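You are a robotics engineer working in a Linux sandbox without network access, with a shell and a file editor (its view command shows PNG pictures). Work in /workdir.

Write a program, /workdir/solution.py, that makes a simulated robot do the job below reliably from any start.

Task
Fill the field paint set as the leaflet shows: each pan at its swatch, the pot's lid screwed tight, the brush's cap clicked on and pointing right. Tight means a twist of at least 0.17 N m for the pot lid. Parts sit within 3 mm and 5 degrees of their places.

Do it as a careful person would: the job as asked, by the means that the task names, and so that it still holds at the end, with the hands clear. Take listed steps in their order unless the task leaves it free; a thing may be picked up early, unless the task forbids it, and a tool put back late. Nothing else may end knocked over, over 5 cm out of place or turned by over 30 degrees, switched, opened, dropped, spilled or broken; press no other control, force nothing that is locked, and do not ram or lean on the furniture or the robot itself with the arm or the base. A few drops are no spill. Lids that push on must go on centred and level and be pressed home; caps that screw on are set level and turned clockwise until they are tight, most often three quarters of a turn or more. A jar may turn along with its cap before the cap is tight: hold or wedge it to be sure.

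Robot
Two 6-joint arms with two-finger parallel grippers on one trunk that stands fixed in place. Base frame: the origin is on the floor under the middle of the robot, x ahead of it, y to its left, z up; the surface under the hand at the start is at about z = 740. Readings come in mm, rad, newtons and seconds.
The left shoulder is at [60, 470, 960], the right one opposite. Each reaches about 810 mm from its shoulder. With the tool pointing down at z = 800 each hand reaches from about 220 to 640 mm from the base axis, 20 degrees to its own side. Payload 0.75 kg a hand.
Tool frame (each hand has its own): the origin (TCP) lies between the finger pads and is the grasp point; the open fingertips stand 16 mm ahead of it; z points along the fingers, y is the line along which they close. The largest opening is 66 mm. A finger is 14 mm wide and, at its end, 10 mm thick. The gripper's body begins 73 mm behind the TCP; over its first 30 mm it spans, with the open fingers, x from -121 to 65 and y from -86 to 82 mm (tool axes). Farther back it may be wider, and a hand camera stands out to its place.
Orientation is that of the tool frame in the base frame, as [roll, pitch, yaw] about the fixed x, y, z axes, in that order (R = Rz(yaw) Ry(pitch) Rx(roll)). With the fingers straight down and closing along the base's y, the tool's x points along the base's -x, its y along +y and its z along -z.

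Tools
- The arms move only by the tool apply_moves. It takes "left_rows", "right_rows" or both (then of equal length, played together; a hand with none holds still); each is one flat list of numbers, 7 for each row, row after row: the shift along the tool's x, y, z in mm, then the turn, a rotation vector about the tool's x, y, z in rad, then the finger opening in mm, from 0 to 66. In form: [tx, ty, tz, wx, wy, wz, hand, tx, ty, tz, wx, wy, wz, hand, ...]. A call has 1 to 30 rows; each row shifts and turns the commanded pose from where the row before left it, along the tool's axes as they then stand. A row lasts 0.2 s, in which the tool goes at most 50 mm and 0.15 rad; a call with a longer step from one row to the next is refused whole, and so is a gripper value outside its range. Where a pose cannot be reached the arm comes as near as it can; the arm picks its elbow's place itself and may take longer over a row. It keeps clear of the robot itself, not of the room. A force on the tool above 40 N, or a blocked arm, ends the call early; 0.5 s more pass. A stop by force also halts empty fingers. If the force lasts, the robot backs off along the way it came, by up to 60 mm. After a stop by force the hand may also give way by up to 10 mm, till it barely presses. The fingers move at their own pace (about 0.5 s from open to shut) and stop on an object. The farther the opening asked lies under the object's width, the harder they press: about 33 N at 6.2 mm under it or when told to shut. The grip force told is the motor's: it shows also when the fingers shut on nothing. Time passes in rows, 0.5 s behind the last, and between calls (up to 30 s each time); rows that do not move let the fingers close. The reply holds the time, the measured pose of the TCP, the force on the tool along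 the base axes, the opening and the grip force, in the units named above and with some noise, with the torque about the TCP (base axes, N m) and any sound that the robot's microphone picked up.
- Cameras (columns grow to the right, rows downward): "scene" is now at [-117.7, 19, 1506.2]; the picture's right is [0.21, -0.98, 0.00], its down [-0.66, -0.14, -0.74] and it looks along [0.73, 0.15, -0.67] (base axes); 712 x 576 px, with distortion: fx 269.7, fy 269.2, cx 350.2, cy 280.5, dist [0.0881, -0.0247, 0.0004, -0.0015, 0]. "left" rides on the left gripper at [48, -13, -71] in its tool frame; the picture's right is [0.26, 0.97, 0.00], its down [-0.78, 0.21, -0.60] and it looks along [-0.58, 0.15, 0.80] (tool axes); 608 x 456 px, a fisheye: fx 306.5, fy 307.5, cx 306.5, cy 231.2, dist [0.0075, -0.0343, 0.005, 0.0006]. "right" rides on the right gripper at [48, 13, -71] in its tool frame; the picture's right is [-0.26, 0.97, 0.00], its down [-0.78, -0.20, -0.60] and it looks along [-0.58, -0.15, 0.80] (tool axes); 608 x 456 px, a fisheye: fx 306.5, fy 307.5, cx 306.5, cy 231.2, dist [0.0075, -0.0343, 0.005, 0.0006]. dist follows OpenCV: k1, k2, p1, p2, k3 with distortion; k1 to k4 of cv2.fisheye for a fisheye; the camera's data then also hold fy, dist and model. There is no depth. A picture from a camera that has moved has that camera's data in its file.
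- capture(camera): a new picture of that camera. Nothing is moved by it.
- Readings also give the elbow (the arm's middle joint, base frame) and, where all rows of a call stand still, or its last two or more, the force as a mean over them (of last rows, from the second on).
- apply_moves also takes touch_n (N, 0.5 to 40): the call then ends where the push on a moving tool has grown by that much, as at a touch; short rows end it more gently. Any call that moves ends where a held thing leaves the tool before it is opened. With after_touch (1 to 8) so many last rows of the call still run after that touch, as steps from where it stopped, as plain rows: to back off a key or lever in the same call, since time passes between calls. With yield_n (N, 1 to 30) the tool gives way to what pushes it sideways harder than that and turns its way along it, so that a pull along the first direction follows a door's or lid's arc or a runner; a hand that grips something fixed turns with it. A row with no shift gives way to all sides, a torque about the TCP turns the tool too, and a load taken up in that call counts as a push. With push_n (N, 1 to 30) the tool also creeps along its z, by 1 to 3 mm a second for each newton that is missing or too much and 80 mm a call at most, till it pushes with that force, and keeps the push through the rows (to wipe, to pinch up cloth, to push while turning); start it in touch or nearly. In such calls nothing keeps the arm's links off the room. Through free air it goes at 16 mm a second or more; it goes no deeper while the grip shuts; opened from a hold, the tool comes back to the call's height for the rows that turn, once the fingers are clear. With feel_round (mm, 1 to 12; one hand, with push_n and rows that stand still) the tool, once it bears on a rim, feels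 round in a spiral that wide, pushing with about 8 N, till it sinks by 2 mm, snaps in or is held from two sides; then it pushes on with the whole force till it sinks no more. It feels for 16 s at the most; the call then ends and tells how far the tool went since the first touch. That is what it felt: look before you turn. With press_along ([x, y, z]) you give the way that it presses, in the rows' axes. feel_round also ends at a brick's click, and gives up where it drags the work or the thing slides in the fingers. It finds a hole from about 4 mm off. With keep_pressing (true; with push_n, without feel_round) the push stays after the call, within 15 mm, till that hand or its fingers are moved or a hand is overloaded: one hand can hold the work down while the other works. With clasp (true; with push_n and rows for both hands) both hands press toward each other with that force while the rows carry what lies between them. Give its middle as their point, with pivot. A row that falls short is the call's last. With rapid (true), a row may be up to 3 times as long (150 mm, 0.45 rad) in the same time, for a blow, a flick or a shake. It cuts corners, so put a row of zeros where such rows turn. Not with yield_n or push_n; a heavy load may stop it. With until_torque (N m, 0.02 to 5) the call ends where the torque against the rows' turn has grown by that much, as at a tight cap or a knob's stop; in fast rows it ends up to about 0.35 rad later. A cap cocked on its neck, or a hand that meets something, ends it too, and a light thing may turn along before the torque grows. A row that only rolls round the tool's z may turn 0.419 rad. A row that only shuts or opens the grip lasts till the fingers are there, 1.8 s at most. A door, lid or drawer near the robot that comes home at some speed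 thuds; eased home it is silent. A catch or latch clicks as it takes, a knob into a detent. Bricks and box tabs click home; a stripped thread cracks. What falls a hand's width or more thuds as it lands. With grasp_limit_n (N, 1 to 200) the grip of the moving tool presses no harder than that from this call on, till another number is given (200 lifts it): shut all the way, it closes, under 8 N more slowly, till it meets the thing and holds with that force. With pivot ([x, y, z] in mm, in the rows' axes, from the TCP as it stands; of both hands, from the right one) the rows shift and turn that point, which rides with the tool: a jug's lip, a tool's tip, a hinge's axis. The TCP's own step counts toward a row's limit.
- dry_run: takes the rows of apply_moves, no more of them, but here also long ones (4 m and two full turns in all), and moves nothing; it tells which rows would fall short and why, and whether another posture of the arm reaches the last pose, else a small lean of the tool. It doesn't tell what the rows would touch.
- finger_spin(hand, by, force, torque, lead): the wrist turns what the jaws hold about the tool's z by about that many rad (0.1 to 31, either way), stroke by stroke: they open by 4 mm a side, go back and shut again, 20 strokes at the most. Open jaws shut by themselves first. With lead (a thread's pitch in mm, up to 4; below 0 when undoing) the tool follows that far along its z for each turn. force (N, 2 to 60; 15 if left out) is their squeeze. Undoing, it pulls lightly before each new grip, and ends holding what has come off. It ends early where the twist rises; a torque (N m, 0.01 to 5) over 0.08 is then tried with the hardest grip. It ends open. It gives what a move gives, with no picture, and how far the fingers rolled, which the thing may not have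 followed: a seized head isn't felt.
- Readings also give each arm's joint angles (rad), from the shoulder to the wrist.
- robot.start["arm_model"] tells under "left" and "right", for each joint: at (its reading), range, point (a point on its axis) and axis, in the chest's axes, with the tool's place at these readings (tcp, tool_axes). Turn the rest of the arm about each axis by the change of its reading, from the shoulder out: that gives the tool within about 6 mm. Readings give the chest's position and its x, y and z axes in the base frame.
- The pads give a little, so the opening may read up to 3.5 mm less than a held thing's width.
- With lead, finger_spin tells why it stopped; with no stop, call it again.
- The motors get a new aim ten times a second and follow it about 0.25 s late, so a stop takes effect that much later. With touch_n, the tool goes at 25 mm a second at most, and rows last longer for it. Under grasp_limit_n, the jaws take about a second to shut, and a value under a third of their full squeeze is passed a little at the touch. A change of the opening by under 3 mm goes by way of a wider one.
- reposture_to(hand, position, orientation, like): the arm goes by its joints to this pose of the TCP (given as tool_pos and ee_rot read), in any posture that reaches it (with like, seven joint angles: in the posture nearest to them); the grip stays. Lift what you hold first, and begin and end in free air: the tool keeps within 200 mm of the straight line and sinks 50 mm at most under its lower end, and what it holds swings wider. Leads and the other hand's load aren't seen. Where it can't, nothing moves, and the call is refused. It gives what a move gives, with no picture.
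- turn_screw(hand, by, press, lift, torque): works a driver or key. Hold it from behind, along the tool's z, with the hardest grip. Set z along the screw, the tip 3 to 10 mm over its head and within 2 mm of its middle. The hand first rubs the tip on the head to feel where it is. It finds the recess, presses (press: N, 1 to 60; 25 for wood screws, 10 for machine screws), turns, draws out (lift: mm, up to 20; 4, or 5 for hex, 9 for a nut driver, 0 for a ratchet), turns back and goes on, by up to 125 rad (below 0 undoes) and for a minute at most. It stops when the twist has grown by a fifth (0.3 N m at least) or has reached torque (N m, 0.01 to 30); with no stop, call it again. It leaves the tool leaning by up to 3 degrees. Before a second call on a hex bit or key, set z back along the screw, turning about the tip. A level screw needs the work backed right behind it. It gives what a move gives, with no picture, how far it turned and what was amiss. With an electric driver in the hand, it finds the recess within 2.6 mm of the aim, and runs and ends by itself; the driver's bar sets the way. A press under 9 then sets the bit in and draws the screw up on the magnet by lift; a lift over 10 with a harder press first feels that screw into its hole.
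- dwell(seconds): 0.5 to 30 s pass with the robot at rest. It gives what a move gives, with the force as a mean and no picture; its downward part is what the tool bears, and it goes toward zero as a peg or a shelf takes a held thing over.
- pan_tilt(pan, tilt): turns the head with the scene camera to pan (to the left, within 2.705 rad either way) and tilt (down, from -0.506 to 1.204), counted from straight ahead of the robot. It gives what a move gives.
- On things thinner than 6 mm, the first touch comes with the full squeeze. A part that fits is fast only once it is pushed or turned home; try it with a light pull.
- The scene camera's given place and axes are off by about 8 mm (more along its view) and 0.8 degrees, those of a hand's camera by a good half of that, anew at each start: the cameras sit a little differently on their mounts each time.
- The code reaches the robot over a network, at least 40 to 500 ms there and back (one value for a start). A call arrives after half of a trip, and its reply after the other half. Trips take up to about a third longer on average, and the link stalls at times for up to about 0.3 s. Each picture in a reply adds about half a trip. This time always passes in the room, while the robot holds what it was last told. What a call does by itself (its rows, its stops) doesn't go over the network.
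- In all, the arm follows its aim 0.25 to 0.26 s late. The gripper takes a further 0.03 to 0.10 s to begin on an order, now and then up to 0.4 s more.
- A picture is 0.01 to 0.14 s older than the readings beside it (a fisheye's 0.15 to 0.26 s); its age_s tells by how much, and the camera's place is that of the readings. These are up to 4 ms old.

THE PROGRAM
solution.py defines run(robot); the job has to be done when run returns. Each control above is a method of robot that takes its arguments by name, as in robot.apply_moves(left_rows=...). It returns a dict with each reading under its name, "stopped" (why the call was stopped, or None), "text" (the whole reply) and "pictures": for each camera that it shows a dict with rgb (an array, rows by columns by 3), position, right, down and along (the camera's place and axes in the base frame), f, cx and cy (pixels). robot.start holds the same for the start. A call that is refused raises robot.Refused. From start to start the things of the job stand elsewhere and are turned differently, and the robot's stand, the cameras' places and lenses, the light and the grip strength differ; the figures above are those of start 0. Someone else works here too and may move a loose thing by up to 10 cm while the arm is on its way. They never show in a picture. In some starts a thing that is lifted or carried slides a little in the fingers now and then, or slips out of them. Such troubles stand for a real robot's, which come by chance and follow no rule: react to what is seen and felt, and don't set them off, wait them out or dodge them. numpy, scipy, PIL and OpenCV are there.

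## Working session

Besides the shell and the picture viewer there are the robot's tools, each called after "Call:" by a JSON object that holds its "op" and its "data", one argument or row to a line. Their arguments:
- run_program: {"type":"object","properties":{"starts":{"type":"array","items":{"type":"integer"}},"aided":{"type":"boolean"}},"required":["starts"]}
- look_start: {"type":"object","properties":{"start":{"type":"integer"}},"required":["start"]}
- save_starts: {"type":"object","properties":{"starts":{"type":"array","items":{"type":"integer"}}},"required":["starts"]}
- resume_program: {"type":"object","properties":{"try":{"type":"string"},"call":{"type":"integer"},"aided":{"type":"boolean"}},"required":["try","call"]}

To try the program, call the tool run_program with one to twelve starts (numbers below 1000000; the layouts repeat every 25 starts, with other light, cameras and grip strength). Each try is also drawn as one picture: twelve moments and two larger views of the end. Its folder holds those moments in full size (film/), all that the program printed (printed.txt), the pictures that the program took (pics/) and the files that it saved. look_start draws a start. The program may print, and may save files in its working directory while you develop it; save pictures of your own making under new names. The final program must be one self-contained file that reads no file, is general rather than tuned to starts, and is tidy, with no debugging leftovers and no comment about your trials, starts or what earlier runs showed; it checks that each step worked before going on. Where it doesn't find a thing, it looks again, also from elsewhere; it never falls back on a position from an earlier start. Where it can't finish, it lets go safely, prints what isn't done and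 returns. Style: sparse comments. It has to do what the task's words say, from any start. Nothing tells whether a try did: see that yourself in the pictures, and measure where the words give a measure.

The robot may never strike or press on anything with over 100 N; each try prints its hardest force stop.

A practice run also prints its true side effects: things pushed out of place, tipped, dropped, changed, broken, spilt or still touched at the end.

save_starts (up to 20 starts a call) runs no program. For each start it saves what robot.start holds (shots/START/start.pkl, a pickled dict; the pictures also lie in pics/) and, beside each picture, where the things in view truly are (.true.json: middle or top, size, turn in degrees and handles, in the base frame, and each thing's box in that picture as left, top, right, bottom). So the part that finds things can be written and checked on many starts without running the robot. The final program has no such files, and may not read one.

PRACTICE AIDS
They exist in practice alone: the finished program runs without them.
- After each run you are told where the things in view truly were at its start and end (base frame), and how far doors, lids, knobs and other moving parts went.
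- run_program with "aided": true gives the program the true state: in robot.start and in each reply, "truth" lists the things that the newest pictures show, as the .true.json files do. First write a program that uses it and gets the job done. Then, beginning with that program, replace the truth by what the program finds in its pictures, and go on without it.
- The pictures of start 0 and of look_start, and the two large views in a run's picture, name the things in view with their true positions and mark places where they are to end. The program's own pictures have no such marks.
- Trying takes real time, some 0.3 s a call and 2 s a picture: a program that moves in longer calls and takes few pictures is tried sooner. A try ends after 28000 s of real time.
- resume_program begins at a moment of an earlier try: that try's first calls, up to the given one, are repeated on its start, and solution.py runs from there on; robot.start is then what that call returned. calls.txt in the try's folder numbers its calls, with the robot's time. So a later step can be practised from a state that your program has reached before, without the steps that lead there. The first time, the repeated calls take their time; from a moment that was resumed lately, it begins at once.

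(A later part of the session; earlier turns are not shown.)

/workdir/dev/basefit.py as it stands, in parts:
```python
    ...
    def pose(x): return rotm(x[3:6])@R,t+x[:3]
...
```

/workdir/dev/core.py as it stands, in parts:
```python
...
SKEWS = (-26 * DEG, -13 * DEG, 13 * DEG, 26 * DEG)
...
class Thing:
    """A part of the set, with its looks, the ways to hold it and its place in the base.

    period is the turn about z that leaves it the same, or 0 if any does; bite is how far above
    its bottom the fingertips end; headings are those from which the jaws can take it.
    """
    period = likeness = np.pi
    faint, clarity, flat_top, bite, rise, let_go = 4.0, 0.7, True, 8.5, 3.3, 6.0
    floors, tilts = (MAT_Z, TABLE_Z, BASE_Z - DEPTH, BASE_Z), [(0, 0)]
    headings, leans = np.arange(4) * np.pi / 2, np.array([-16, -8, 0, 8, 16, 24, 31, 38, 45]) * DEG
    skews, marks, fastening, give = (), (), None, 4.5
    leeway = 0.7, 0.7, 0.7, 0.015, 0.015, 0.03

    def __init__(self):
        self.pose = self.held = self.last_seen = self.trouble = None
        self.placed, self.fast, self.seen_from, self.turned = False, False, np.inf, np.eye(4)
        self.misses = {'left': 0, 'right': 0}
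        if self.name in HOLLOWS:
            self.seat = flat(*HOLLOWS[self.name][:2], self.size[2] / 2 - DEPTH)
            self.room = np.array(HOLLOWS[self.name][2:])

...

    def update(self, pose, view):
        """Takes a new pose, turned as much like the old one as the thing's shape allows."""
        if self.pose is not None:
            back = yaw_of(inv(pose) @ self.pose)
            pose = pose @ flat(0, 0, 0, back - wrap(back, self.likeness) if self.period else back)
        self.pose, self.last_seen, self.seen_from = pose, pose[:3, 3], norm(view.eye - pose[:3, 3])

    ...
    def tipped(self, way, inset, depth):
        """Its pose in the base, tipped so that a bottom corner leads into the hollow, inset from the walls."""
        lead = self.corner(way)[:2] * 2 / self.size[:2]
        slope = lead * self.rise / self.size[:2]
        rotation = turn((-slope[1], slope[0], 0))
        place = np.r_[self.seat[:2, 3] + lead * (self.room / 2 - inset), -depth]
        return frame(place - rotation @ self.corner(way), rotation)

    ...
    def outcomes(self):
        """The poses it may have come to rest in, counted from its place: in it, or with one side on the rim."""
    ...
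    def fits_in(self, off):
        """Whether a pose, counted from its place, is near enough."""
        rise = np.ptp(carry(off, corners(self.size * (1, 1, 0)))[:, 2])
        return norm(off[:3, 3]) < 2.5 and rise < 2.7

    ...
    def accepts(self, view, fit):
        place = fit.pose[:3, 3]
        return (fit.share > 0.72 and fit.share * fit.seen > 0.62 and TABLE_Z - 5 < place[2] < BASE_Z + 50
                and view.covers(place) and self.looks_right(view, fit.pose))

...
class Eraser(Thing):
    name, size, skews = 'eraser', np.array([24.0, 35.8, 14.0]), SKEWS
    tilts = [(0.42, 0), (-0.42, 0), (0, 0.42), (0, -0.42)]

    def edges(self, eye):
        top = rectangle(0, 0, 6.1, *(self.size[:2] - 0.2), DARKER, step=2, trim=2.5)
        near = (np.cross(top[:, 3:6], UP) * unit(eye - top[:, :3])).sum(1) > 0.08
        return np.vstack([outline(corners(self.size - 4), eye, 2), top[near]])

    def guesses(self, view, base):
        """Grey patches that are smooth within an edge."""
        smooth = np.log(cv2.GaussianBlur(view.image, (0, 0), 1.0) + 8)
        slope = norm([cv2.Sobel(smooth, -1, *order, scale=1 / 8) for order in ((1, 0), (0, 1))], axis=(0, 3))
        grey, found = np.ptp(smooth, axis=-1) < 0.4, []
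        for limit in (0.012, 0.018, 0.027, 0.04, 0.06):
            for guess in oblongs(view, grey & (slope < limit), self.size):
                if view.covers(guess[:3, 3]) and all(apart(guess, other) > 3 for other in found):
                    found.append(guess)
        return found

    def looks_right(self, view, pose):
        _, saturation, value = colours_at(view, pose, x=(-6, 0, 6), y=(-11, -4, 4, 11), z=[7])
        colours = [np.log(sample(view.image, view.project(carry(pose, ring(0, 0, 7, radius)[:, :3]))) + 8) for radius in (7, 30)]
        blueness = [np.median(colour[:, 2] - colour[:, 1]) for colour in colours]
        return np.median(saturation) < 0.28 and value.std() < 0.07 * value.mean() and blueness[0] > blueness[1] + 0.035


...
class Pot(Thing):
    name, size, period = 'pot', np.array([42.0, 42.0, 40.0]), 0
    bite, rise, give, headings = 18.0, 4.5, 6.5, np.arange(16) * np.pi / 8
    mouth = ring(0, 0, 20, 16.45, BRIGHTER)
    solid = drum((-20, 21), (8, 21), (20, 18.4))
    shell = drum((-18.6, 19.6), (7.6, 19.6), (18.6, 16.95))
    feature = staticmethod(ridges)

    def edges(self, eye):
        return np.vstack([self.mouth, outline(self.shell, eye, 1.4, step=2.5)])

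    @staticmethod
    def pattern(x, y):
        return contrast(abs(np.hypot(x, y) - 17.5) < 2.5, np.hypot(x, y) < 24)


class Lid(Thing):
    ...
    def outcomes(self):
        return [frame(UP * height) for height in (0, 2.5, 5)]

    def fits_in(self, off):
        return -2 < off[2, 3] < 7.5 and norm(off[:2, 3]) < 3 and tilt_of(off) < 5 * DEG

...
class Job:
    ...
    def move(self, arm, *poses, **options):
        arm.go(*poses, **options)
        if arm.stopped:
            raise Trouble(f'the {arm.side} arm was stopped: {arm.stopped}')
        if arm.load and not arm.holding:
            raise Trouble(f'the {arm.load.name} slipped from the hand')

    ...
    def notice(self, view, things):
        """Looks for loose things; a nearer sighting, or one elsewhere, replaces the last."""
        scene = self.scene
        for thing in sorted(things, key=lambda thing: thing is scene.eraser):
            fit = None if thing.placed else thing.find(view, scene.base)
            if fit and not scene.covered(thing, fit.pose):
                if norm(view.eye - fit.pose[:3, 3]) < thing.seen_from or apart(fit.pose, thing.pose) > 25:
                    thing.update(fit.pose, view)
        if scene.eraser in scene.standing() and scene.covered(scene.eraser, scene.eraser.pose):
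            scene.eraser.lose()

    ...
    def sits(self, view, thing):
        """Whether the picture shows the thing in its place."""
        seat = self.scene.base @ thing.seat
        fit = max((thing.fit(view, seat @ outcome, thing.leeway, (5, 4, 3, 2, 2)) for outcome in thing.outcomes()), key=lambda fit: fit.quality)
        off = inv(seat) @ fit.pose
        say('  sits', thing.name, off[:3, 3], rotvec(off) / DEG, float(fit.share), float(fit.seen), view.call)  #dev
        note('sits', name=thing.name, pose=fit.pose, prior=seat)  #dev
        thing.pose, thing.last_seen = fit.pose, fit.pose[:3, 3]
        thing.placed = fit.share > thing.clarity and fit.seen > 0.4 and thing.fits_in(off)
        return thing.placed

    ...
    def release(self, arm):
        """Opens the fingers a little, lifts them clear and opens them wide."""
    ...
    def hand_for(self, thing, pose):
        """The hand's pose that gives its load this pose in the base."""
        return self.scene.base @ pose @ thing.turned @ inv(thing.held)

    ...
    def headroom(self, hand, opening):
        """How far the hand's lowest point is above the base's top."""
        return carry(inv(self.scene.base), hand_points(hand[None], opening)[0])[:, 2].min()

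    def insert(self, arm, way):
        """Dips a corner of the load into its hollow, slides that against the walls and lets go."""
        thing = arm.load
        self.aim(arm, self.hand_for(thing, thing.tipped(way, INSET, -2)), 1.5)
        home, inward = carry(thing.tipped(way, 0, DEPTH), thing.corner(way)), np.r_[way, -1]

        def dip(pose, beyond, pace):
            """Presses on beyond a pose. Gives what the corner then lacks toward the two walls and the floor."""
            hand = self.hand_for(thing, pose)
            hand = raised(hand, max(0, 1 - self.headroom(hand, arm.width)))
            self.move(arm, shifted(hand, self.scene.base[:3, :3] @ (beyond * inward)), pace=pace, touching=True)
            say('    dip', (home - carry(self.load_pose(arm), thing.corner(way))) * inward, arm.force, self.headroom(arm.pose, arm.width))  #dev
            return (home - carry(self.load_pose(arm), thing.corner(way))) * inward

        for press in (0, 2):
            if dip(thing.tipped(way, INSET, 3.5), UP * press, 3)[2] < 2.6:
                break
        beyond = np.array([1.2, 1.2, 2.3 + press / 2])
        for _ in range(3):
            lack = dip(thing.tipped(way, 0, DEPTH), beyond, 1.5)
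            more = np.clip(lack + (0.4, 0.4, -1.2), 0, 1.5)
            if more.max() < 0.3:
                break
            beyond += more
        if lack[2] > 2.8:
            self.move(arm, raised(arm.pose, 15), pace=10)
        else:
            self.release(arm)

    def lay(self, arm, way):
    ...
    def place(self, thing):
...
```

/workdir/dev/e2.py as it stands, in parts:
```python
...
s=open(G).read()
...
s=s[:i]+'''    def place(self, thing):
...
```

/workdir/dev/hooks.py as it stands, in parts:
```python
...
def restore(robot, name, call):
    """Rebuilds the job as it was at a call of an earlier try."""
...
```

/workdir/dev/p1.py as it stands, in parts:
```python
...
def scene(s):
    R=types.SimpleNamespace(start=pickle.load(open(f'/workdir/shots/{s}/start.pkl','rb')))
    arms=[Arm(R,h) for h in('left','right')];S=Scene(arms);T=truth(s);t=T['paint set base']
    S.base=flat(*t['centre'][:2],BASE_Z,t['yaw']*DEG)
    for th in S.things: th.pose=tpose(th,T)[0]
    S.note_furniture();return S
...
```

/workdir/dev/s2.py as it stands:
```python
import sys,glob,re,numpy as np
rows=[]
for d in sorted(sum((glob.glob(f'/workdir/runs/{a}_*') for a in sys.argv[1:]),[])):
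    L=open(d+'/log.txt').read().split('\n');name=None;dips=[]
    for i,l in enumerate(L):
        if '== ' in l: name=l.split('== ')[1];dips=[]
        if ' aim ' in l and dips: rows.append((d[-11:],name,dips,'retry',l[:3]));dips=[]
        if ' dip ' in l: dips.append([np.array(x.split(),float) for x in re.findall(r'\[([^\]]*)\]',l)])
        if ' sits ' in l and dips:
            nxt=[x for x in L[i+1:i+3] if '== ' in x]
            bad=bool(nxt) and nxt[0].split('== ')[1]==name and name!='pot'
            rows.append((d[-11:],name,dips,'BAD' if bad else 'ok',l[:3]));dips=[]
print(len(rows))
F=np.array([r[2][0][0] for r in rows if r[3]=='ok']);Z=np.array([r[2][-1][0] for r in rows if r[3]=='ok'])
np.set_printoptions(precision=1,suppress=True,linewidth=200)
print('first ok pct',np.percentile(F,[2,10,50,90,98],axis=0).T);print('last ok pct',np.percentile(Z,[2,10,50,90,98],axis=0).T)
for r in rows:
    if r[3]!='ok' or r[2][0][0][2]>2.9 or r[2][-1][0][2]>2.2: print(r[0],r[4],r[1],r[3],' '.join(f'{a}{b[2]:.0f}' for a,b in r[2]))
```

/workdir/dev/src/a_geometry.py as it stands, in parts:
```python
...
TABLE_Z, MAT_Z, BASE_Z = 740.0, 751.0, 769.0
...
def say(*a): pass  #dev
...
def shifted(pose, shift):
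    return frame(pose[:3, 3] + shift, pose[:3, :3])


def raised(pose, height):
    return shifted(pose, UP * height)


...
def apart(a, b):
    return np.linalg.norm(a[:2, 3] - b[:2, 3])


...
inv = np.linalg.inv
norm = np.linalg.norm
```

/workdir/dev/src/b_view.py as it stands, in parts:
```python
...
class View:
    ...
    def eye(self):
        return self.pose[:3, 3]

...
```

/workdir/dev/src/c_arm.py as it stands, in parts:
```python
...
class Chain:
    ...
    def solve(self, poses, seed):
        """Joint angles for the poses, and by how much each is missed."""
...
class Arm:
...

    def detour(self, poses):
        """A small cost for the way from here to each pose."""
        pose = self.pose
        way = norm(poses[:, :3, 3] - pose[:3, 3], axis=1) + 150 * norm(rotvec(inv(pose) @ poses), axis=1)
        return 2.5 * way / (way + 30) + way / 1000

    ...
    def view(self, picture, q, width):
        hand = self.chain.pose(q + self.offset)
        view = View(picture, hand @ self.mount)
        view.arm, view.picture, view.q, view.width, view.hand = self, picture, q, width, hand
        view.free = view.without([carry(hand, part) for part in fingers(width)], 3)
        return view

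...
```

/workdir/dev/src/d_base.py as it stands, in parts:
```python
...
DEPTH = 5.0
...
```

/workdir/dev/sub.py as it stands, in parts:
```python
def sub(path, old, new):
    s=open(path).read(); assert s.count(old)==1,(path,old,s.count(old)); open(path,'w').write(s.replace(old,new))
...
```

```bash
cd /workdir/dev; cat src/d_base.py src/b_view.py; cat build.py; cat x12.py; cat hooks.py
```

```text
# ---------------------------------------------------------------- the paint set's base

# Hues of the swatches from left to right; the base's x runs to the right, its z starts at its top.
HUES = {'yellow': 55, 'orange': 31, 'red': 2, 'pink': 328, 'purple': 268,
        'blue': 225, 'teal': 177, 'green': 108, 'brown': 18}
SWATCHES = np.array([((i - 4) * 23.0, 68.2, 0) for i in range(9)])
GROOVE_Y, GROOVE_END, GROOVE_WIDTH = -71.0, -20.2, 13.3
BASE_SIZE = np.array([226.0, 170.0, 18.0])
HOLLOWS = {f'{name} pan': (x, 34.0, 19.8, 30.8) for name, x in zip(HUES, SWATCHES[:, 0])}
HOLLOWS.update({'mixing plate': (-58.0, -28.0, 86.2, 49.3), 'eraser': (17.0, -28.0, 25.2, 37.2), 'pot': (76.0, -28.0, 43.2, 43.2)})
DEPTH = 5.0
STRIP_EDGES = rectangle(0, 68.2, 0, 212, 24, DARKER, step=4)
OUTER_EDGES = rectangle(0, 0, 0, *BASE_SIZE[:2], BRIGHTER, step=5)
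HOLLOW_EDGES = np.vstack([ring(x, y, 0, w / 2, BRIGHTER, 36) if name == 'pot' else rectangle(x, y, 0, w, l, BRIGHTER, step=4)
                          for name, (x, y, w, l) in HOLLOWS.items()]
                         + [rectangle(46.4, GROOVE_Y, 0, 133.2, GROOVE_WIDTH, BRIGHTER, step=5)])
HOLLOW_EDGES = HOLLOW_EDGES[HOLLOW_EDGES[:, 0] < 112]


def on_base(base, pose):
    return (np.abs(carry(inv(base), pose[:3, 3])[:2]) < BASE_SIZE[:2] / 2).all()


def base_edges(eye):
    facing = (np.cross(OUTER_EDGES[:, 3:6], UP) * (eye - OUTER_EDGES[:, :3])).sum(1) > 0
    return np.vstack([STRIP_EDGES, HOLLOW_EDGES, OUTER_EDGES[~facing]])


def paint_masks(image):
    """For each paint, the pixels that may be of its colour."""
    hue, saturation, value = cv2.split(cv2.cvtColor(image / 255, cv2.COLOR_RGB2HSV))
    off = {name: np.abs(wrap(hue - centre, 360)) for name, centre in HUES.items()}
    bright = value / np.percentile(value, 75)
    masks = {name: (off[name] < 22) & (saturation > 0.3) & (bright > 0.25) for name in HUES}
    masks['yellow'] = (off['yellow'] < 11) & (saturation > 0.5) & (bright > 0.6)
    masks['orange'] = (off['orange'] < 14) & (saturation > 0.6) & (bright > 0.75)
    masks['red'] = (off['red'] < 10) & (saturation > 0.6) & (bright > 0.55)
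    masks['pink'] &= np.abs(wrap(hue - 322, 360)) < 24
    masks['brown'] = (off['brown'] < 13) & (saturation > 0.5) & (bright < 0.8) & (bright > 0.15)
    return masks


def blobs(mask, least):
    count, labels, stats, centres = cv2.connectedComponentsWithStats(mask.astype(np.uint8), connectivity=4)
    return ((centres[i], labels == i) for i in range(1, count) if stats[i, 4] >= least)


def swatch_rows(view):
    """Colours that stand in a row as the swatches do: the base's rough pose, their order and pixels."""
    marks = [(i, centre) for i, name in enumerate(list(HUES)[:8]) for centre, _ in blobs(view.paints[name] & (view.free > 0), 14)]
    if len(marks) < 3:
        return []
    order, pixels = np.array([mark[0] for mark in marks]), np.array([mark[1] for mark in marks])
    places = view.on_level(pixels, BASE_Z)[:, :2]
    rows, best = [], []
    for a, b in zip(*np.nonzero(order[None] > order[:, None] + 1)):
        step = (places[b] - places[a]) / (order[b] - order[a])
        if 18 < norm(step) < 29:
            miss = norm(places - places[a] - np.outer(order - order[a], step), axis=1)
            pose = flat(*(places[a] + (4 - order[a]) * step), BASE_Z, np.arctan2(step[1], step[0])) @ frame(-SWATCHES[4])
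            rows.append((np.maximum(0, 5 - miss).sum(), miss < 4, pose))
    for _, member, pose in sorted(rows, key=lambda row: -row[0]):
        if member.sum() >= 3 and all(apart(pose, other[0]) > 20 for other in best):
            best.append((pose, order[member], pixels[member]))
    return best[:2]


def hidden(view, pose, filling, margin):
    return view.without([carry(pose @ thing.seat, thing.solid) for thing in filling], margin)


def base_from_swatches(view, rough, order, pixels, filling):
    """Fits the swatches, then the edges ever farther from them."""
    def misses(x):
        moved = rough @ frame(x[:3], turn(x[3:]))
        return np.r_[(view.project(carry(moved, SWATCHES[order])) - pixels).ravel(), x[:3] / 20, x[3:] / 0.03]

    x = least_squares(misses, np.zeros(6), loss='soft_l1').x
    pose = prior = rough @ frame(x[:3], turn(x[3:]))
    spread = (10, 10, 10, 0.04, 0.04, 0.05)
    free = hidden(view, pose, filling, 4)
    pose = Fit(view, lambda eye: STRIP_EDGES, prior, spread, (8, 5), free).pose
    for radius in (45, 60, 80, 110, 150):
        def nearby(eye):
            edges = base_edges(eye)
            return edges[norm(edges[:, None, :3] - SWATCHES[order], axis=2).min(1) < radius]
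        pose = Fit(view, nearby, prior, spread, (5, 3), free, pose).pose
    return pose


def swatches_agree(view, pose, free):
    pixels = view.project(carry(pose, SWATCHES[:8]))
    seen = sample(free, pixels, cv2.INTER_NEAREST) > 0
    hue = cv2.cvtColor(sample(view.image, pixels)[None] / 255, cv2.COLOR_RGB2HSV)[0, :, 0]
    right = np.abs(wrap(hue - list(HUES.values())[:8], 360)) < 25
    return right[seen].sum() >= 0.6 * seen.sum()


def filled_edges(view, pose, filling):
    """The base's edges that the things in it leave in view, and the marks on those things."""
    parts = [(base_edges(carry(inv(pose), view.eye)), filling)]
    parts += [(thing.marks + np.r_[thing.seat[:3, 3], np.zeros(6)], [other for other in filling if other.size[2] > 20])
              for thing in filling if len(thing.marks)]
    return np.vstack([edges[sample(hidden(view, pose, things, 2), view.project(carry(pose, edges[:, :3])), cv2.INTER_NEAREST) > 0]
                      for edges, things in parts])


def fit_base(view, guess, filling, span):
    """The pose of the base, with these things in it, within span of a guess, or None."""
    edges = filled_edges(view, guess, filling)
    if len(edges) < 60:
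        return None
    steps = np.linspace(-span, span, 13)
    moves = grid_of(x=steps, y=steps, yaw=steps[::2] / 200)
    move = moves[sweep(view, edges, guess, moves).argmax()]
    start = guess @ frame(move[:3], turn(move[3:]))
    edges = filled_edges(view, start, filling)
    if len(edges) < 60:
        return None
    fit = Fit(view, lambda eye: edges, start, (10, 10, 1, 0.004, 0.004, 0.05), (4, 4, 3, 2, 2))
    view.last_base = fit  #dev
    if fit.support > 60 and fit.share > 0.6 and swatches_agree(view, fit.pose, hidden(view, fit.pose, filling, 2)):
        return fit
    return None


def find_base(view, guess=None, filling=()):
    fit = None if guess is None else fit_base(view, guess, filling, 6.0)
    if fit is None or fit.share < 0.75:
        fits = [fit_base(view, base_from_swatches(view, *row, filling), filling, 1.0) for row in swatch_rows(view)]
        fit = max(filter(None, fits + [fit]), key=lambda f: f.support, default=None)
    return fit


def calibrate(arms, sightings):
    """Sets joint offsets and camera turns so that the base is seen level, at its height and at rest."""
    owner = np.array([arms.index(arm) for arm, _, _ in sightings])
    joints, seen = (np.array([sighting[i] for sighting in sightings]) for i in (1, 2))
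    turned = [rotvec(arm.mount @ inv(arm.stated_mount)) for arm in arms]

    def misses(x):
        poses = np.empty_like(seen)
        for i, (arm, part) in enumerate(zip(arms, x.reshape(2, 9))):
            if (owner == i).any():
                mount = frame(rotation=turn(part[6:] - turned[i])) @ arm.mount
                poses[owner == i] = arm.chain.pose(joints[owner == i] + part[:6]) @ mount @ seen[owner == i]
        yaws = np.arctan2(poses[:, 1, 0], poses[:, 0, 0])
        prior = x.reshape(2, 9) / (0.015, 0.05, 0.05, 0.05, 0.05, 0.05, 0.007, 0.007, 0.007)
        return np.r_[poses[:, :2, 2].ravel() / 0.004, (poses[:, 2, 3] - BASE_Z) / 0.7,
                     np.diff(poses[:, :2, 3], axis=0).ravel(), wrap(np.diff(yaws)) / 0.005, prior.ravel()]

    x = np.ravel([np.r_[arm.offset, spin] for arm, spin in zip(arms, turned)])
    for loss in ('soft_l1', 'cauchy'):
        x = least_squares(misses, x, loss=loss, f_scale=2.0, x_scale=0.01, max_nfev=15).x
    say('residual', np.abs(misses(x)).max())  #dev
    for arm, part, spin in zip(arms, x.reshape(2, 9), turned):
        arm.offset, arm.mount = part[:6], frame(rotation=turn(part[6:] - spin)) @ arm.mount


# ---------------------------------------------------------------- pictures and edge fitting

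ANY, BRIGHTER, DARKER = np.zeros(3), np.full(3, 1 / 3), np.full(3, -1 / 3)


class View:
    """A hand camera's fisheye picture with the camera's pose."""

    def __init__(self, picture, pose):
        self.image = picture['rgb'].astype(np.float32)
        self.focal = np.array([picture['f'], picture['fy']])
        self.centre = np.array([picture['cx'], picture['cy']])
        self.dist = np.r_[picture['dist'][::-1], 1]
        self.pose = pose
        lit = np.zeros(self.image.shape[:2], np.uint8)
        cv2.fillConvexPoly(lit, cv2.convexHull(cv2.findNonZero((self.image.max(2) > 25).astype(np.uint8))), 1)
        self.free = self.lit = cv2.erode(lit, np.ones((9, 9)), borderValue=0)

    @property
    def eye(self):
        return self.pose[:3, 3]

    @cached_property
    def brightness(self):
        return np.percentile(self.image.max(2)[self.free > 0], 80) / 255

    @cached_property
    def paints(self):
        return paint_masks(self.image)

    def project(self, points):
        local = (np.asarray(points, float) - self.eye) @ self.pose[:3, :3]
        radius = np.hypot(local[..., 0], local[..., 1]) + 1e-9
        angle = np.minimum(np.arctan2(radius, local[..., 2]), 1.5)
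        scale = angle * np.polyval(self.dist, angle ** 2) / radius
        return local[..., :2] * scale[..., None] * self.focal + self.centre

    def rays(self, pixels):
        plane = (np.asarray(pixels, float) - self.centre) / self.focal
        angle = radius = norm(plane, axis=-1, keepdims=True)
        for _ in range(8):
            angle = radius / np.polyval(self.dist, angle ** 2)
        return np.concatenate([unit(plane) * np.sin(angle), np.cos(angle)], -1) @ self.pose[:3, :3].T

    def on_level(self, pixels, z):
        rays = self.rays(pixels)
        return self.eye + rays * (z - self.eye[2]) / np.minimum(rays[..., 2:], -0.02)

    def covers(self, points):
        """Whether points lie in the working field and are seen from near and from above."""
        points = np.atleast_2d(points)
        back = self.eye - points
        within = np.all([(points[..., i] > low) & (points[..., i] < high) for i, (low, high) in enumerate(FIELD)], 0)
        return (within & (norm(back, axis=-1) < 310) & (unit(back)[..., 2] > 0.5)
                & (sample(self.lit, self.project(points), cv2.INTER_NEAREST) > 0))

    def shows(self, points):
        """Whether a thing at each of these points would be in clear view."""
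        around = points[:, None] + ring(0, 0, 0, 32, count=8)[:, :3]
        return (self.covers(points) & (norm(points - self.eye, axis=1) < 280)
                & (sample(self.free, self.project(around), cv2.INTER_NEAREST) > 0).all(1))

    def without(self, solids, margin=2):
        """The mask of free pixels less the outlines of these convex solids."""
        free = self.free.copy()
        for points in solids:
            between = (points[:, None] + points[None]).reshape(-1, 3) / 2
            hull = cv2.convexHull(self.project(between).round().astype(np.int32))
            cv2.fillConvexPoly(free, hull, 0)
            cv2.polylines(free, [hull], True, 0, 2 * margin + 1)
        return free


def sample(image, pixels, mode=cv2.INTER_LINEAR):
    grid = np.asarray(pixels, np.float32)
    values = cv2.remap(image, grid.reshape(len(grid), -1, 2), None, mode)
    return values.reshape(grid.shape[:-1] + image.shape[2:])


def line(a, b, change=ANY, step=3.0, trim=1.5):
    """Edge points: place, direction, and the change of colour from the edge's left to its right."""
    a, b = np.array(a, float), np.array(b, float)
    length, way = norm(b - a), unit(b - a)
    along = np.linspace(trim, length - trim, max(2, round(length / step)))
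    return np.c_[a + along[:, None] * way, np.tile(np.r_[way, change], (len(along), 1))]


def rectangle(x, y, z, width, length, change=ANY, step=3.0, trim=1.5):
    ends = [(x + a * width / 2, y + b * length / 2, z) for a, b in ((-1, -1), (1, -1), (1, 1), (-1, 1))]
    return np.vstack([line(ends[i - 1], ends[i], change, step, trim) for i in range(4)])


def ring(x, y, z, radius, change=ANY, count=48):
    angle = np.arange(count) * 2 * np.pi / count
    cos, sin, zero = np.cos(angle), np.sin(angle), np.zeros(count)
    return np.c_[x + radius * cos, y + radius * sin, z + zero, -sin, cos, zero, np.tile(change, (count, 1))]


def outline(points, eye, rounding=0.0, change=ANY, step=2.0):
    """Edge points round a convex solid as seen from eye, with the solid on their left."""
    rays = points - eye
    ahead = unit(rays.mean(0))
    across = unit(np.cross(ahead, (0.6, 0.8, 0.01)))
    plane = rays @ np.c_[across, np.cross(across, ahead)] / (rays @ ahead)[:, None]
    ends = points[cv2.convexHull(plane.astype(np.float32), returnPoints=False)[:, 0]]
    sides = np.roll(ends, -1, 0) - ends
    starts = np.r_[0, np.cumsum(norm(sides, axis=1))]
    along = np.arange(step / 2, starts[-1], step)
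    side = np.searchsorted(starts, along) - 1
    way = unit(sides[side])
    place = ends[side] + way * (along - starts[side])[:, None]
    return np.c_[place + rounding * unit(np.cross(way, eye - place)), way, np.tile(change, (len(way), 1))]


def drum(*levels, axis=2):
    """Points of a round solid with these (height, radius) pairs."""
    return np.roll(np.vstack([ring(0, 0, z, radius, count=36)[:, :3] for z, radius in levels]), axis - 2, 1)


def edge_pixels(view, edges, pose):
    pixels = view.project(carry(pose, edges[:, :3]))
    along = unit(view.project(carry(pose, edges[:, :3] + edges[:, 3:6])) - pixels)
    return pixels, along, along[:, ::-1] * [-1, 1]


def response(steps, change):
    signed = (steps * change).sum(-1)
    return np.where(change.any(-1), signed, norm(steps, axis=-1) / np.sqrt(3))


def find_edges(view, edges, pose, reach):
    """Where the picture shows each edge point, looking up to reach pixels across it."""
    pixels, along, across = edge_pixels(view, edges, pose)
    offsets = np.arange(-reach - 1.25, reach + 1.3, 0.5)
    grid = pixels[:, None] + across[:, None] * offsets[:, None]
    profile = sum(sample(view.image, grid + along[:, None] * side) for side in (-1.5, 0, 1.5)) / 3
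    steps = response(profile[:, 3:] - profile[:, :-3], edges[:, None, 6:])
    offsets = offsets[1:-4] + 0.75
    before, here, after = steps[:, :-2], steps[:, 1:-1], steps[:, 2:]
    peaks = here * ((here >= before) & (here > after))
    best = (np.minimum(peaks, 30 + peaks / 4) * np.exp(-(offsets / (reach + 1)) ** 2)).argmax(1)
    pick = np.arange(len(edges)), best
    bend = np.minimum(before[pick] - 2 * here[pick] + after[pick], -1e-6)
    offset = offsets[best] + 0.25 * np.clip((before[pick] - after[pick]) / bend, -1, 1)
    return pixels + across * offset[:, None], across, peaks[pick]


def pose_jacobian(view, points, pose):
    """Pixels moved for a shift along, and a turn about, each of the pose's own axes."""
    pixels = view.project(carry(pose, points))
    moves = [np.tile(axis, (len(points), 1)) for axis in np.eye(3)] + [np.cross(axis, points) for axis in np.eye(3)]
    return np.stack([(view.project(carry(pose, points + move * 1e-3)) - pixels) * 1e3 for move in moves], -1)


class Fit:
    """The pose at which a model's edges lie best on a picture, held to a prior by spread."""

    def __init__(self, view, model, prior, spread, reaches, free=None, start=None, faint=4.0):
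        free = view.free if free is None else free
        stiffness = np.diag(0.7 / np.square(spread))
        self.pose = prior if start is None else start
        self.seen = self.share = self.support = self.quality = 0.0
        for reach in reaches:
            edges = model(carry(inv(self.pose), view.eye))
            seen = sample(free, view.project(carry(self.pose, edges[:, :3])), cv2.INTER_NEAREST) > 0
            edges = edges[seen]
            if len(edges) < 6:
                return
            found, across, strength = find_edges(view, edges, self.pose, reach)
            trust = np.clip(strength / faint - 0.7, 0, 1)
            slope = np.einsum('ni,nij->nj', across, pose_jacobian(view, edges[:, :3], self.pose))
            for scale in (reach / 2, reach / 3, reach / 5, reach / 6):
                miss = ((found - view.project(carry(self.pose, edges[:, :3]))) * across).sum(1)
                weight = trust / (1 + (miss / (scale + 0.2)) ** 2)
                back = inv(self.pose) @ prior
                normal = slope.T @ (slope * weight[:, None]) + stiffness
                step = np.linalg.solve(normal, slope.T @ (weight * miss) + stiffness @ np.r_[back[:3, 3], rotvec(back)])
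                self.pose = self.pose @ frame(step[:3], turn(step[3:]))
        good = (np.abs(miss) < 0.9) & (strength > faint)
        self.seen, self.share, self.support = seen.mean(), good.mean(), good.sum()
        self.quality = np.mean(trust / (1 + (miss / 0.7) ** 2))
        self.edges, self.good, self.miss, self.found = edges, good, miss, found  #dev


def sweep(view, edges, pose, moves, free=None, blur=1.5, cap=12.0):
    """Scores small moves of a pose (rows of shift and turn) by the picture's slopes on the edges."""
    free = view.free if free is None else free
    smooth = cv2.GaussianBlur(view.image, (0, 0), blur)
    slopes = [cv2.Sobel(smooth, -1, *order, scale=blur / 4) * free[..., None] for order in ((1, 0), (0, 1))]
    pixels, _, across = edge_pixels(view, edges, pose)
    grid = pixels[:, None] + np.einsum('nij,mj->nmi', pose_jacobian(view, edges[:, :3], pose), moves)
    steps = sum(sample(slopes[i], grid) * across[:, i, None, None] for i in (0, 1))
    return np.clip(response(steps, edges[:, None, 6:]), 0, cap).mean(0)


def grid_of(**spans):
    """All moves made of the given values of x, y, z and yaw."""
    axes = [spans.get(name, [0]) for name in ('x', 'y', 'z', 'roll', 'pitch', 'yaw')]
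    return np.stack(np.meshgrid(*axes), -1).reshape(-1, 6).astype(float)
import sys,glob,re
src=''.join(open(f).read() for f in sorted(glob.glob('/workdir/dev/src/*.py')))
open('/workdir/dev/core.py','w').write(src)
if len(sys.argv)>1 and sys.argv[1]=='final':
    open('/workdir/solution.py','w').write(''.join(l for l in src.splitlines(True) if not l.rstrip().endswith('#dev')))
elif len(sys.argv)>1:
    open('/workdir/solution.py','w').write(src+'\n\n'+open('/workdir/dev/hooks.py').read()+'\n\n'+open(sys.argv[1]).read())
_seek=Job.seek
def seek(self,thing,n=[0]):
    n[0]+=1
    if n[0]>10: raise RuntimeError('too many seeks')
    _seek(self,thing)
Job.seek=seek
_rec=Job.recover
def recover(self,n=[0]):
    n[0]+=1
    if n[0]>12: raise RuntimeError('too many troubles')
    _rec(self)
Job.recover=recover
run=logged(run)
import pickle as _pickle, time as _time, traceback as _traceback
np.set_printoptions(precision=2, suppress=True, linewidth=200)
LOG = {'calls': [], 'notes': []}
_t0 = _time.time()
_out = None


def say(*a):
    global _out
    if _out is None:
        _out = open('log.txt', 'w')
    print('%3d %4.0fs' % (len(LOG['calls']), _time.time() - _t0), *[('%.2f' % v if isinstance(v, float) else v) for v in a], file=_out, flush=True)


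class Spy:
    def __init__(self, robot):
        self.robot, self.start, self.Refused = robot, robot.start, robot.Refused
        LOG['start'] = self.light(robot.start)

    @staticmethod
    def light(r):
        r = dict(r)
        r['pictures'] = {k: {a: b for a, b in p.items() if a != 'rgb'} for k, p in (r.get('pictures') or {}).items()}
        return r

    def __getattr__(self, name):
        def call(**kw):
            t = _time.time()
            try:
                r = getattr(self.robot, name)(**kw)
            except self.Refused as e:
                say('REFUSED', name, e)
                raise
            LOG['calls'].append((name, kw, self.light(r), _time.time() - t))
            if r.get('stopped'):
                say('STOPPED', name, r['stopped'])
            return r
        return call


def note(kind, **kw):
    LOG['notes'].append((len(LOG['calls']), kind, kw))


def _arm_note(self, kind, **kw):
    note(kind, side=self.side, q=self.q.copy(), way=self.way.copy(), command=self.command.copy(), offset=self.offset.copy(), force=self.force, **kw)


Arm.note = _arm_note
_look = Arm.look


def _logged_look(self):
    v = _look(self)
    v.call = len(LOG['calls'])
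    note('view', side=self.side, q=self.q.copy(), width=self.width, offset=self.offset.copy(), mount=self.mount.copy())
    return v


Arm.look = _logged_look


def logged(f):
    def run(robot):
        try:
            f(Spy(robot))
        except Exception:
            say(_traceback.format_exc())
            print(_traceback.format_exc()[-600:])
        finally:
            say('end')
            _pickle.dump(LOG, open('log.pkl', 'wb'))
    return run


def restore(robot, name, call):
    """Rebuilds the job as it was at a call of an earlier try."""
    import glob
    log = _pickle.load(open(glob.glob(f'/workdir/runs/{name}*')[0] + '/log.pkl', 'rb'))
    now, robot.start = robot.start, log['start']
    LOG['start'] = log['start']
    job = Job(robot)
    for arm in job.arms:
        view = [kw for n, k, kw in log['notes'] if k == 'view' and kw['side'] == arm.side and n <= call][-1]
        go = [kw for n, k, kw in log['notes'] if k == 'go' and kw['side'] == arm.side and n <= call][-1]
        arm.offset = [kw for n, k, kw in log['notes'] if k == 'go' and kw['side'] == arm.side][-1]['offset']
        arm.mount = [kw for n, k, kw in log['notes'] if k == 'view' and kw['side'] == arm.side][-1]['mount']
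        arm.command, arm.way, arm.doubt = go['command'], go['way'], 0.35
        arm.opening = [c[1][arm.side + '_rows'][-1] for c in log['calls'][:call] if arm.side + '_rows' in c[1]][-1]
        arm.read(now)
    states = [kw for n, k, kw in log['notes'] if k == 'scene' and n <= call]
    if states:
        state = states[-1]
        job.scene.base, job.scene.mat, job.scene.fixtures = state['base'], state['mat'], state['fixtures']
        if 'lid' not in state['things']:
            job.scene.pot = job.scene.join(job.scene.pot, ShutPot())
        if 'cap' not in state['things']:
            job.scene.brush = job.scene.join(job.scene.brush, CappedBrush())
        for thing in job.scene.things:
            thing.__dict__.update(state['things'][thing.name])
        for arm, load in zip(job.arms, state['loads']):
            arm.load = next((t for t in job.scene.things if t.name == load), None)
    return job


def _snapshot(job):
    s = job.scene
    note('scene', base=s.base, mat=s.mat, fixtures=list(s.fixtures), loads=[a.load and a.load.name for a in job.arms],
         things={t.name: {k: getattr(t, k) for k in ('pose', 'held', 'last_seen', 'placed', 'fast', 'seen_from', 'turned', 'mouth_seen') if hasattr(t, k)} for t in s.things})


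_move = Job.move


def _logged_move(self, *a, **k):
    _snapshot(self)
    return _move(self, *a, **k)


Job.move = _logged_move
```

```bash
cd /workdir/dev; ls -t x*.py | head -5; cat x11.py; grep -n "== " ../runs/026_start101/log.txt | sed -n 8,26p; export OMP_NUM_THREADS=1 OPENBLAS_NUM_THREADS=1; timeout 100 python s2.py 026 | head -4; cat sub.py; ls ../shots | head -30; ls ../pics | head
```

```text
x12.py
x13.py
x11.py
x10.py
x9.py
@logged
def run(robot):
    job=restore(robot,'021_start0',187);s=job.scene
    say(job.inspect(job.arms[1],s.cap))
    job.click_on()
139:181  894s == blue pan
158:202  955s == blue pan
176:222 1013s == teal pan
195:245 1082s == green pan
204:260 1138s == green pan
220:278 1194s == brown pan
238:300 1255s == eraser
255:321 1324s == eraser
275:343 1384s == eraser
296:366 1447s == eraser
313:384 1504s == eraser
331:403 1564s == eraser
348:421 1621s == eraser
367:442 1669s == eraser
384:460 1710s == mixing plate
403:482 1777s == pot
419:501 1888s == lid
443:529 1950s == lid
460:557 2032s == pot
177
first ok pct [[0.8 1.3 2.1 2.9 3.3]
 [0.8 1.3 2.1 3.  3.5]
 [0.4 1.  1.8 2.6 3.5]]
def sub(path, old, new):
    s=open(path).read(); assert s.count(old)==1,(path,old,s.count(old)); open(path,'w').write(s.replace(old,new))
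A,B,C,D,E,F,G=['/workdir/dev/src/'+n+'.py' for n in ('a_geometry','b_view','c_arm','d_base','e_things','f_scene','g_job')]
0
1
10
11
12
13
14
15
16
17
18
19
2
20
21
22
23
24
3
4
5
6
7
8
9
```

```bash
cd /workdir/dev; cp -r src src_026; cat > e1.py <<'EOF'
from sub import *
sub(G,'''        def dip(pose, beyond, pace):
            """Presses on beyond a pose. Gives what the corner then lacks toward the two walls and the floor."""
            hand = self.hand_for(thing, pose)
            hand = raised(hand, max(0, 1 - self.headroom(hand, arm.width)))
            self.move(arm, shifted(hand, self.scene.base[:3, :3] @ (beyond * inward)), pace=pace, touching=True)
''','''        def goal(pose, beyond):
            hand = self.hand_for(thing, pose)
            hand = raised(hand, max(0, 1 - self.headroom(hand, arm.width)))
            return shifted(hand, self.scene.base[:3, :3] @ (beyond * inward))

        def dip(pose, beyond, pace):
            """Presses on beyond a pose. Gives what the corner then lacks toward the two walls and the floor."""
            self.move(arm, goal(pose, beyond), pace=pace, touching=True)
''')
sub(G,'''        beyond = np.array([1.2, 1.2, 2.3 + press / 2])
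        for _ in range(3):
            lack = dip(thing.tipped(way, 0, DEPTH), beyond, 1.5)
''','''        slid = thing.tipped(way, 0, 4.3)
        # A shoulder that turns back against its friction would lift the corner out.
        for deeper in (0, 1.5, 3):
            beyond = np.array([1.2, 1.2, press / 2 + deeper])
            if not arm.raises_shoulder(goal(slid, beyond)):
                break
        say('    deeper', deeper)  #dev
        for _ in range(3):
            lack = dip(slid, beyond, 1.5)
''')
sub(G,'''        if lack[2] > 2.8:
            self.move(arm, raised(arm.pose, 15), pace=10)
        else:
            self.release(arm)
''','''        if (lack < (1.7, 1.7, 2.8)).all():
            self.release(arm)
        else:
            self.move(arm, raised(arm.pose, 15), pace=10)
''')
sub(C,'''    def detour(self, poses):''','''    def raises_shoulder(self, pose):
        q = self.q + self.offset
        return self.chain.solve(pose, q)[0][1] < q[1]

    def detour(self, poses):''')
sub(G,'''        fit = max((thing.fit(view, seat @ outcome, thing.leeway, (5, 4, 3, 2, 2)) for outcome in thing.outcomes()), key=lambda fit: fit.quality)
''','''        fits = [thing.fit(view, seat @ outcome, thing.leeway, (5, 4, 3, 2, 2)) for outcome in thing.outcomes()]
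        fit = max(fits, key=lambda fit: fit.quality + 0.04 * thing.fits_in(inv(seat) @ fit.pose))
''')
sub(E,'''    name, size, skews = 'eraser', np.array([24.0, 35.8, 14.0]), SKEWS
''','''    name, size, skews, clarity = 'eraser', np.array([24.0, 35.8, 14.0]), SKEWS, 0.63
''')
sub(G,'''        """Looks for loose things; a nearer sighting, or one elsewhere, replaces the last."""''',
'''        """Looks for loose things; a nearer sighting, or a plain one elsewhere, replaces the last."""''')
sub(G,'''                if norm(view.eye - fit.pose[:3, 3]) < thing.seen_from or apart(fit.pose, thing.pose) > 25:
                    thing.update(fit.pose, view)
''','''                elsewhere = thing.pose is not None and apart(fit.pose, thing.pose) > 25
                if fit.share > min(0.9, thing.share) if elsewhere else norm(view.eye - fit.pose[:3, 3]) < thing.seen_from:
                    thing.update(fit, view)
''')
sub(G,'''            thing.update(fit.pose, view)
        else:''','''            thing.update(fit, view)
        else:''')
sub(E,'''    def update(self, pose, view):
        """Takes a new pose, turned as much like the old one as the thing's shape allows."""
''','''    def update(self, fit, view):
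        """Takes a new pose, turned as much like the old one as the thing's shape allows."""
        pose, self.share = fit.pose, fit.share
''')
sub(E,'''        self.placed, self.fast, self.seen_from, self.turned = False, False, np.inf, np.eye(4)
''','''        self.placed, self.fast, self.seen_from, self.share, self.turned = False, False, np.inf, 1.0, np.eye(4)
''')
sub(E,'''        return (fit.share > 0.72 and fit.share * fit.seen > 0.62 and TABLE_Z''','''        return (fit.share > self.least and fit.share * fit.seen > self.least - 0.1 and TABLE_Z''')
sub(E,'''    faint, clarity, flat_top, bite, rise, let_go = 4.0, 0.7, True, 8.5, 3.3, 6.0
''','''    faint, least, clarity, flat_top, bite, rise, let_go = 4.0, 0.72, 0.7, True, 8.5, 3.3, 6.0
''')
sub(E,'''    bite, rise, give, headings = 18.0, 4.5, 6.5, np.arange(16) * np.pi / 8
''','''    least, bite, rise, give, headings = 0.66, 18.0, 4.5, 6.5, np.arange(16) * np.pi / 8
''')
EOF
python e1.py; grep -n "update(" src/*.py *.py | grep -v "^core\|^e1\|__dict__" | head; cat x13.py; cat > x14.py <<'EOF'
@logged
def run(robot):
    job=restore(robot,'026_start101',300);s=job.scene
    job.place(s.eraser)
    job.place(s.plate)
EOF
python build.py x14.py; sed -n 236,256p ../runs/026_start101/log.txt | cut -c1-150; timeout 100 python s2.py 026 | sed -n 5,8p
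```

```text
src/d_base.py:12:HOLLOWS.update({'mixing plate': (-58.0, -28.0, 86.2, 49.3), 'eraser': (17.0, -28.0, 25.2, 37.2), 'pot': (76.0, -28.0, 43.2, 43.2)})
src/e_things.py:112:    def update(self, fit, view):
src/g_job.py:165:                    thing.update(fit, view)
src/g_job.py:174:            thing.update(fit, view)
basefit.py:96:        p.update(zip(names,r.x));print(len(F),{n:round(float(v),2) for n,v in p.items()},r.x[len(names):len(names)+2])
calib0.py:5:p.update(sv=68.2,sw=212,sh=24,pitch=23,lv=34,lw=19.8,lh=30.8,lu=0,su=0)
e4.py:79:            thing.update(fit.pose, view)
e4.py:81:            thing.update(fit.pose, view)
def exp(robot):
    job = Job(robot); s = job.scene
    job.set_up()
    arm = min(job.arms, key=lambda arm: s.effort(arm, (s.base @ frame((50, GROOVE_Y, 20), pointing(np.pi / 2)))[None], 0)[0])
    job.travel(arm, s.base @ frame((50, GROOVE_Y, 45), pointing(np.pi / 2)))
    job.see_base(arm.look())
    arm.opening = 0.0
    for label, u, v, h in (('top', 42, -5, np.pi / 2), ('hollow', 76, -28, np.pi / 2), ('across', 50, GROOVE_Y, np.pi / 2), ('along', 50, GROOVE_Y, np.pi), ('top', 42, -5, np.pi)):
        p = s.base @ frame((u, v, 0), pointing(h))
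        if not arm.reaches(p): p = s.base @ frame((u, v, 0), pointing(h + np.pi))
        job.move(arm, raised(arm.pose, 12), raised(p, 14)); job.aim(arm, raised(p, 4), 0.8)
        job.move(arm, raised(p, -9), pace=2, touching=True)
        say('probe', label, carry(inv(s.base), arm.pose[:3, 3]), arm.force)
    job.move(arm, raised(arm.pose, 30)); arm.opening = OPEN
    job.place(s.brush)
    for _ in range(3):
        if not s.cap.placed: job.bring(s.cap)
    cap = s.cap
    def behind(x, z=0.0, lean=0):
        return s.base @ cap.seat @ frame((cap.size[0] / 2 + 9.7 + x, 0, z + 0.8), pointing(np.pi, lean))
    arm = min(job.arms, key=lambda arm: s.effort(arm, behind(40, 20)[None], 0)[0])
    job.hold_base(job.other(arm))
    arm.opening = OPEN
    job.travel(arm, behind(36, 35, 0.2), alone=False)
    job.inspect(arm, cap)
    gap = carry(inv(s.base @ cap.seat), cap.pose[:3, 3])[0]
    arm.opening = 0.0
    job.move(arm, behind(gap + 9, 15), pace=10, rest=0)
    job.aim(arm, behind(gap + 9), 1.5, 0.8)
    shift = 0
    for x in [14, 8, 5] + list(np.arange(3, -15, -1.5)):
        job.move(arm, behind(x, shift), pace=3, touching=True)
        miss = (inv(s.base) @ arm.pose)[:3, 3] - (inv(s.base) @ behind(0))[:3, 3]
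        shift -= 0.5 * miss[2] * (x > 4)
        say('    push', x, miss, arm.force @ s.base[:3, :3], job.tru(arm, 'brush', 'base'), job.heard(arm))
        if norm(arm.force) > 30: break
    job.move(arm, behind(15), behind(20, 30), pace=10, rest=0)
    arm.grip(OPEN)
    job.inspect(arm, cap)
    job.sits(arm.look(), s.brush)
    # pull test
    g = s.base @ cap.seat @ frame((15, 0, -0.7), pointing(np.pi))
    arm.opening = 22
    job.move(arm, raised(g, 15)); job.aim(arm, raised(g, 3), 1); job.move(arm, raised(g, -1), pace=2, touching=True)
    arm.grip(0); say('grip', arm.width)
    job.move(arm, shifted(arm.pose, s.base[:3, 0] * 15), pace=3, touching=True)
    say('pulled', arm.width, job.tru(arm, 'brush', 'base'), job.heard(arm))
    arm.grip(22); job.move(arm, raised(arm.pose, 40))
    job.move(job.other(arm), raised(job.other(arm).pose, 30), pace=10)
    job.other(arm).opening = OPEN
    job.park(job.other(arm))
    pose = arm.viewpoint(carry(s.base, (50, GROOVE_Y, 0)), 140); arm.opening = OPEN
    job.travel(arm, pose); arm.look()
run = logged(exp)
300 1254s     base [380.28   4.02 770.23] -90.59 0.17 0.92 255
300 1255s   sits brown pan [ 0.51 -0.38 -0.14] [-0.25  0.43  0.14] 1.00 1.00 300
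300 1255s == eraser
300 1255s   plan eraser right 3.49 lean 8.00 skew 0.00 None
303 1270s     spot eraser [ 535.45 -262.93  758.57] 164.69 2.50 0.93 1.00
303 1273s   plan eraser right 1.89 lean 8.00 skew 0.00 None
307 1279s     aim [0.14 0.44 0.08] [ 0.1   0.1  -0.01]
307 1279s     at grip [-0.04  0.46 -0.09] 0.08 [-0.4 -1.5  1.3]
308 1280s     width 34.80 35.80
310 1286s     held [0.6  0.02 0.21] [-0.03 -0.14  0.04] 0.90 0.76 310
312 1296s     held [ 0.09 -0.05 -0.04] [-0.05 -0.16  0.09] 0.98 0.76 312
312 1296s     base [379.77   3.95 768.99] -90.56 0.48 0.88 459
313 1300s     aim [ 0.87 -0.52  0.3 ] [ 0.32  0.21 -0.06]
314 1303s     dip [2.93 2.63 2.16] [-2.8 -5.2  1.8] 7.35
315 1307s     dip [-0.27  3.23  1.85] [ -4.9 -10.1   6.4] 6.96
316 1312s     dip [-0.37  3.39  0.68] [ 1.8 -2.5 14. ] 5.74
317 1315s     dip [-0.23  3.17  0.43] [ 1.4 -2.  11.8] 5.45
321 1323s     base [379.79   4.39 769.23] -90.67 0.45 0.85 594
321 1324s   sits eraser [-0.29  1.08  2.83] [8.45 0.5  0.37] 1.00 1.00 321
321 1324s == eraser
321 1324s   plan eraser right 2.10 lean 11.40 skew 0.00 None
last ok pct [[-1.9 -1.2 -0.1  1.1  1.6]
 [-1.9 -1.3  0.   1.7  3.2]
 [-2.  -1.3 -0.3  1.2  1.8]]
26_start101 181 blue pan BAD [2.4 2.2 2.1]2 [0.1 3.  1. ]4 [0.1 3.  0.5]11 [0.1 2.5 0.6]8
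```

Call:
{"op": "resume_program", "data": {
  "try": "026_start101",
  "call": 300,
  "aided": true
}}

```text
start 101: the program ran to its end; ended at 806 s after 47 calls; force stops 0; side effects: none; picture: runs/027_start101/film.png
truly, at the start (base frame, mm): paint set base middle [390.0, -10.0, 760.0], turned -90.0 degrees; yellow full pan middle [585.0, 16.0, 757.0], turned -81.0 degrees; orange full pan middle [520.0, -62.0, 757.0], turned -81.0 degrees; red full pan middle [587.0, 82.0, 757.0], turned -74.0 degrees; pink full pan middle [446.0, -156.0, 757.0], turned 17.0 degrees; purple full pan middle [520.0, -10.0, 757.0], turned -104.0 degrees; blue full pan middle [570.0, -158.0, 757.0], turned -40.0 degrees; teal full pan middle [520.0, 94.0, 757.0], turned -81.0 degrees; green full pan middle [585.0, -36.0, 757.0], turned -86.0 degrees; brown full pan middle [520.0, 42.0, 757.0], turned -86.0 degrees; mixing plate middle [547.0, 215.0, 758.0], turned 85.0 degrees; grey eraser middle [540.0, -267.0, 758.0], turned 165.0 degrees; water pot middle [319.0, -225.0, 771.0], turned 109.0 degrees; pocket brush middle [378.0, 149.0, 765.0], turned -90.0 degrees; pot lid middle [414.0, -255.0, 757.0], turned -45.0 degrees; brush cap middle [372.0, 214.0, 765.0], turned -90.0 degrees
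truly, at the end (base frame, mm): paint set base middle [388.0, 1.0, 760.0], turned -91.0 degrees; yellow full pan middle [424.0, 92.0, 770.0], turned -91.0 degrees; orange full pan middle [424.0, 69.0, 770.0], turned -91.0 degrees; red full pan middle [423.0, 46.0, 770.0], turned -91.0 degrees; pink full pan middle [423.0, 23.0, 770.0], turned 89.0 degrees; purple full pan middle [422.0, 0.0, 770.0], turned -91.0 degrees; blue full pan middle [422.0, -23.0, 770.0], turned 89.0 degrees; teal full pan middle [421.0, -45.0, 770.0], turned -91.0 degrees; green full pan middle [420.0, -69.0, 770.0], turned 89.0 degrees; brown full pan middle [420.0, -92.0, 770.0], turned -90.0 degrees; mixing plate middle [361.0, 60.0, 771.0], turned 89.0 degrees; grey eraser middle [359.0, -15.0, 771.0], turned -91.0 degrees; water pot middle [319.0, -225.0, 771.0], turned 109.0 degrees; pocket brush middle [378.0, 149.0, 765.0], turned -90.0 degrees; pot lid middle [414.0, -255.0, 757.0], turned -45.0 degrees; brush cap middle [372.0, 214.0, 765.0], turned -90.0 degrees
```

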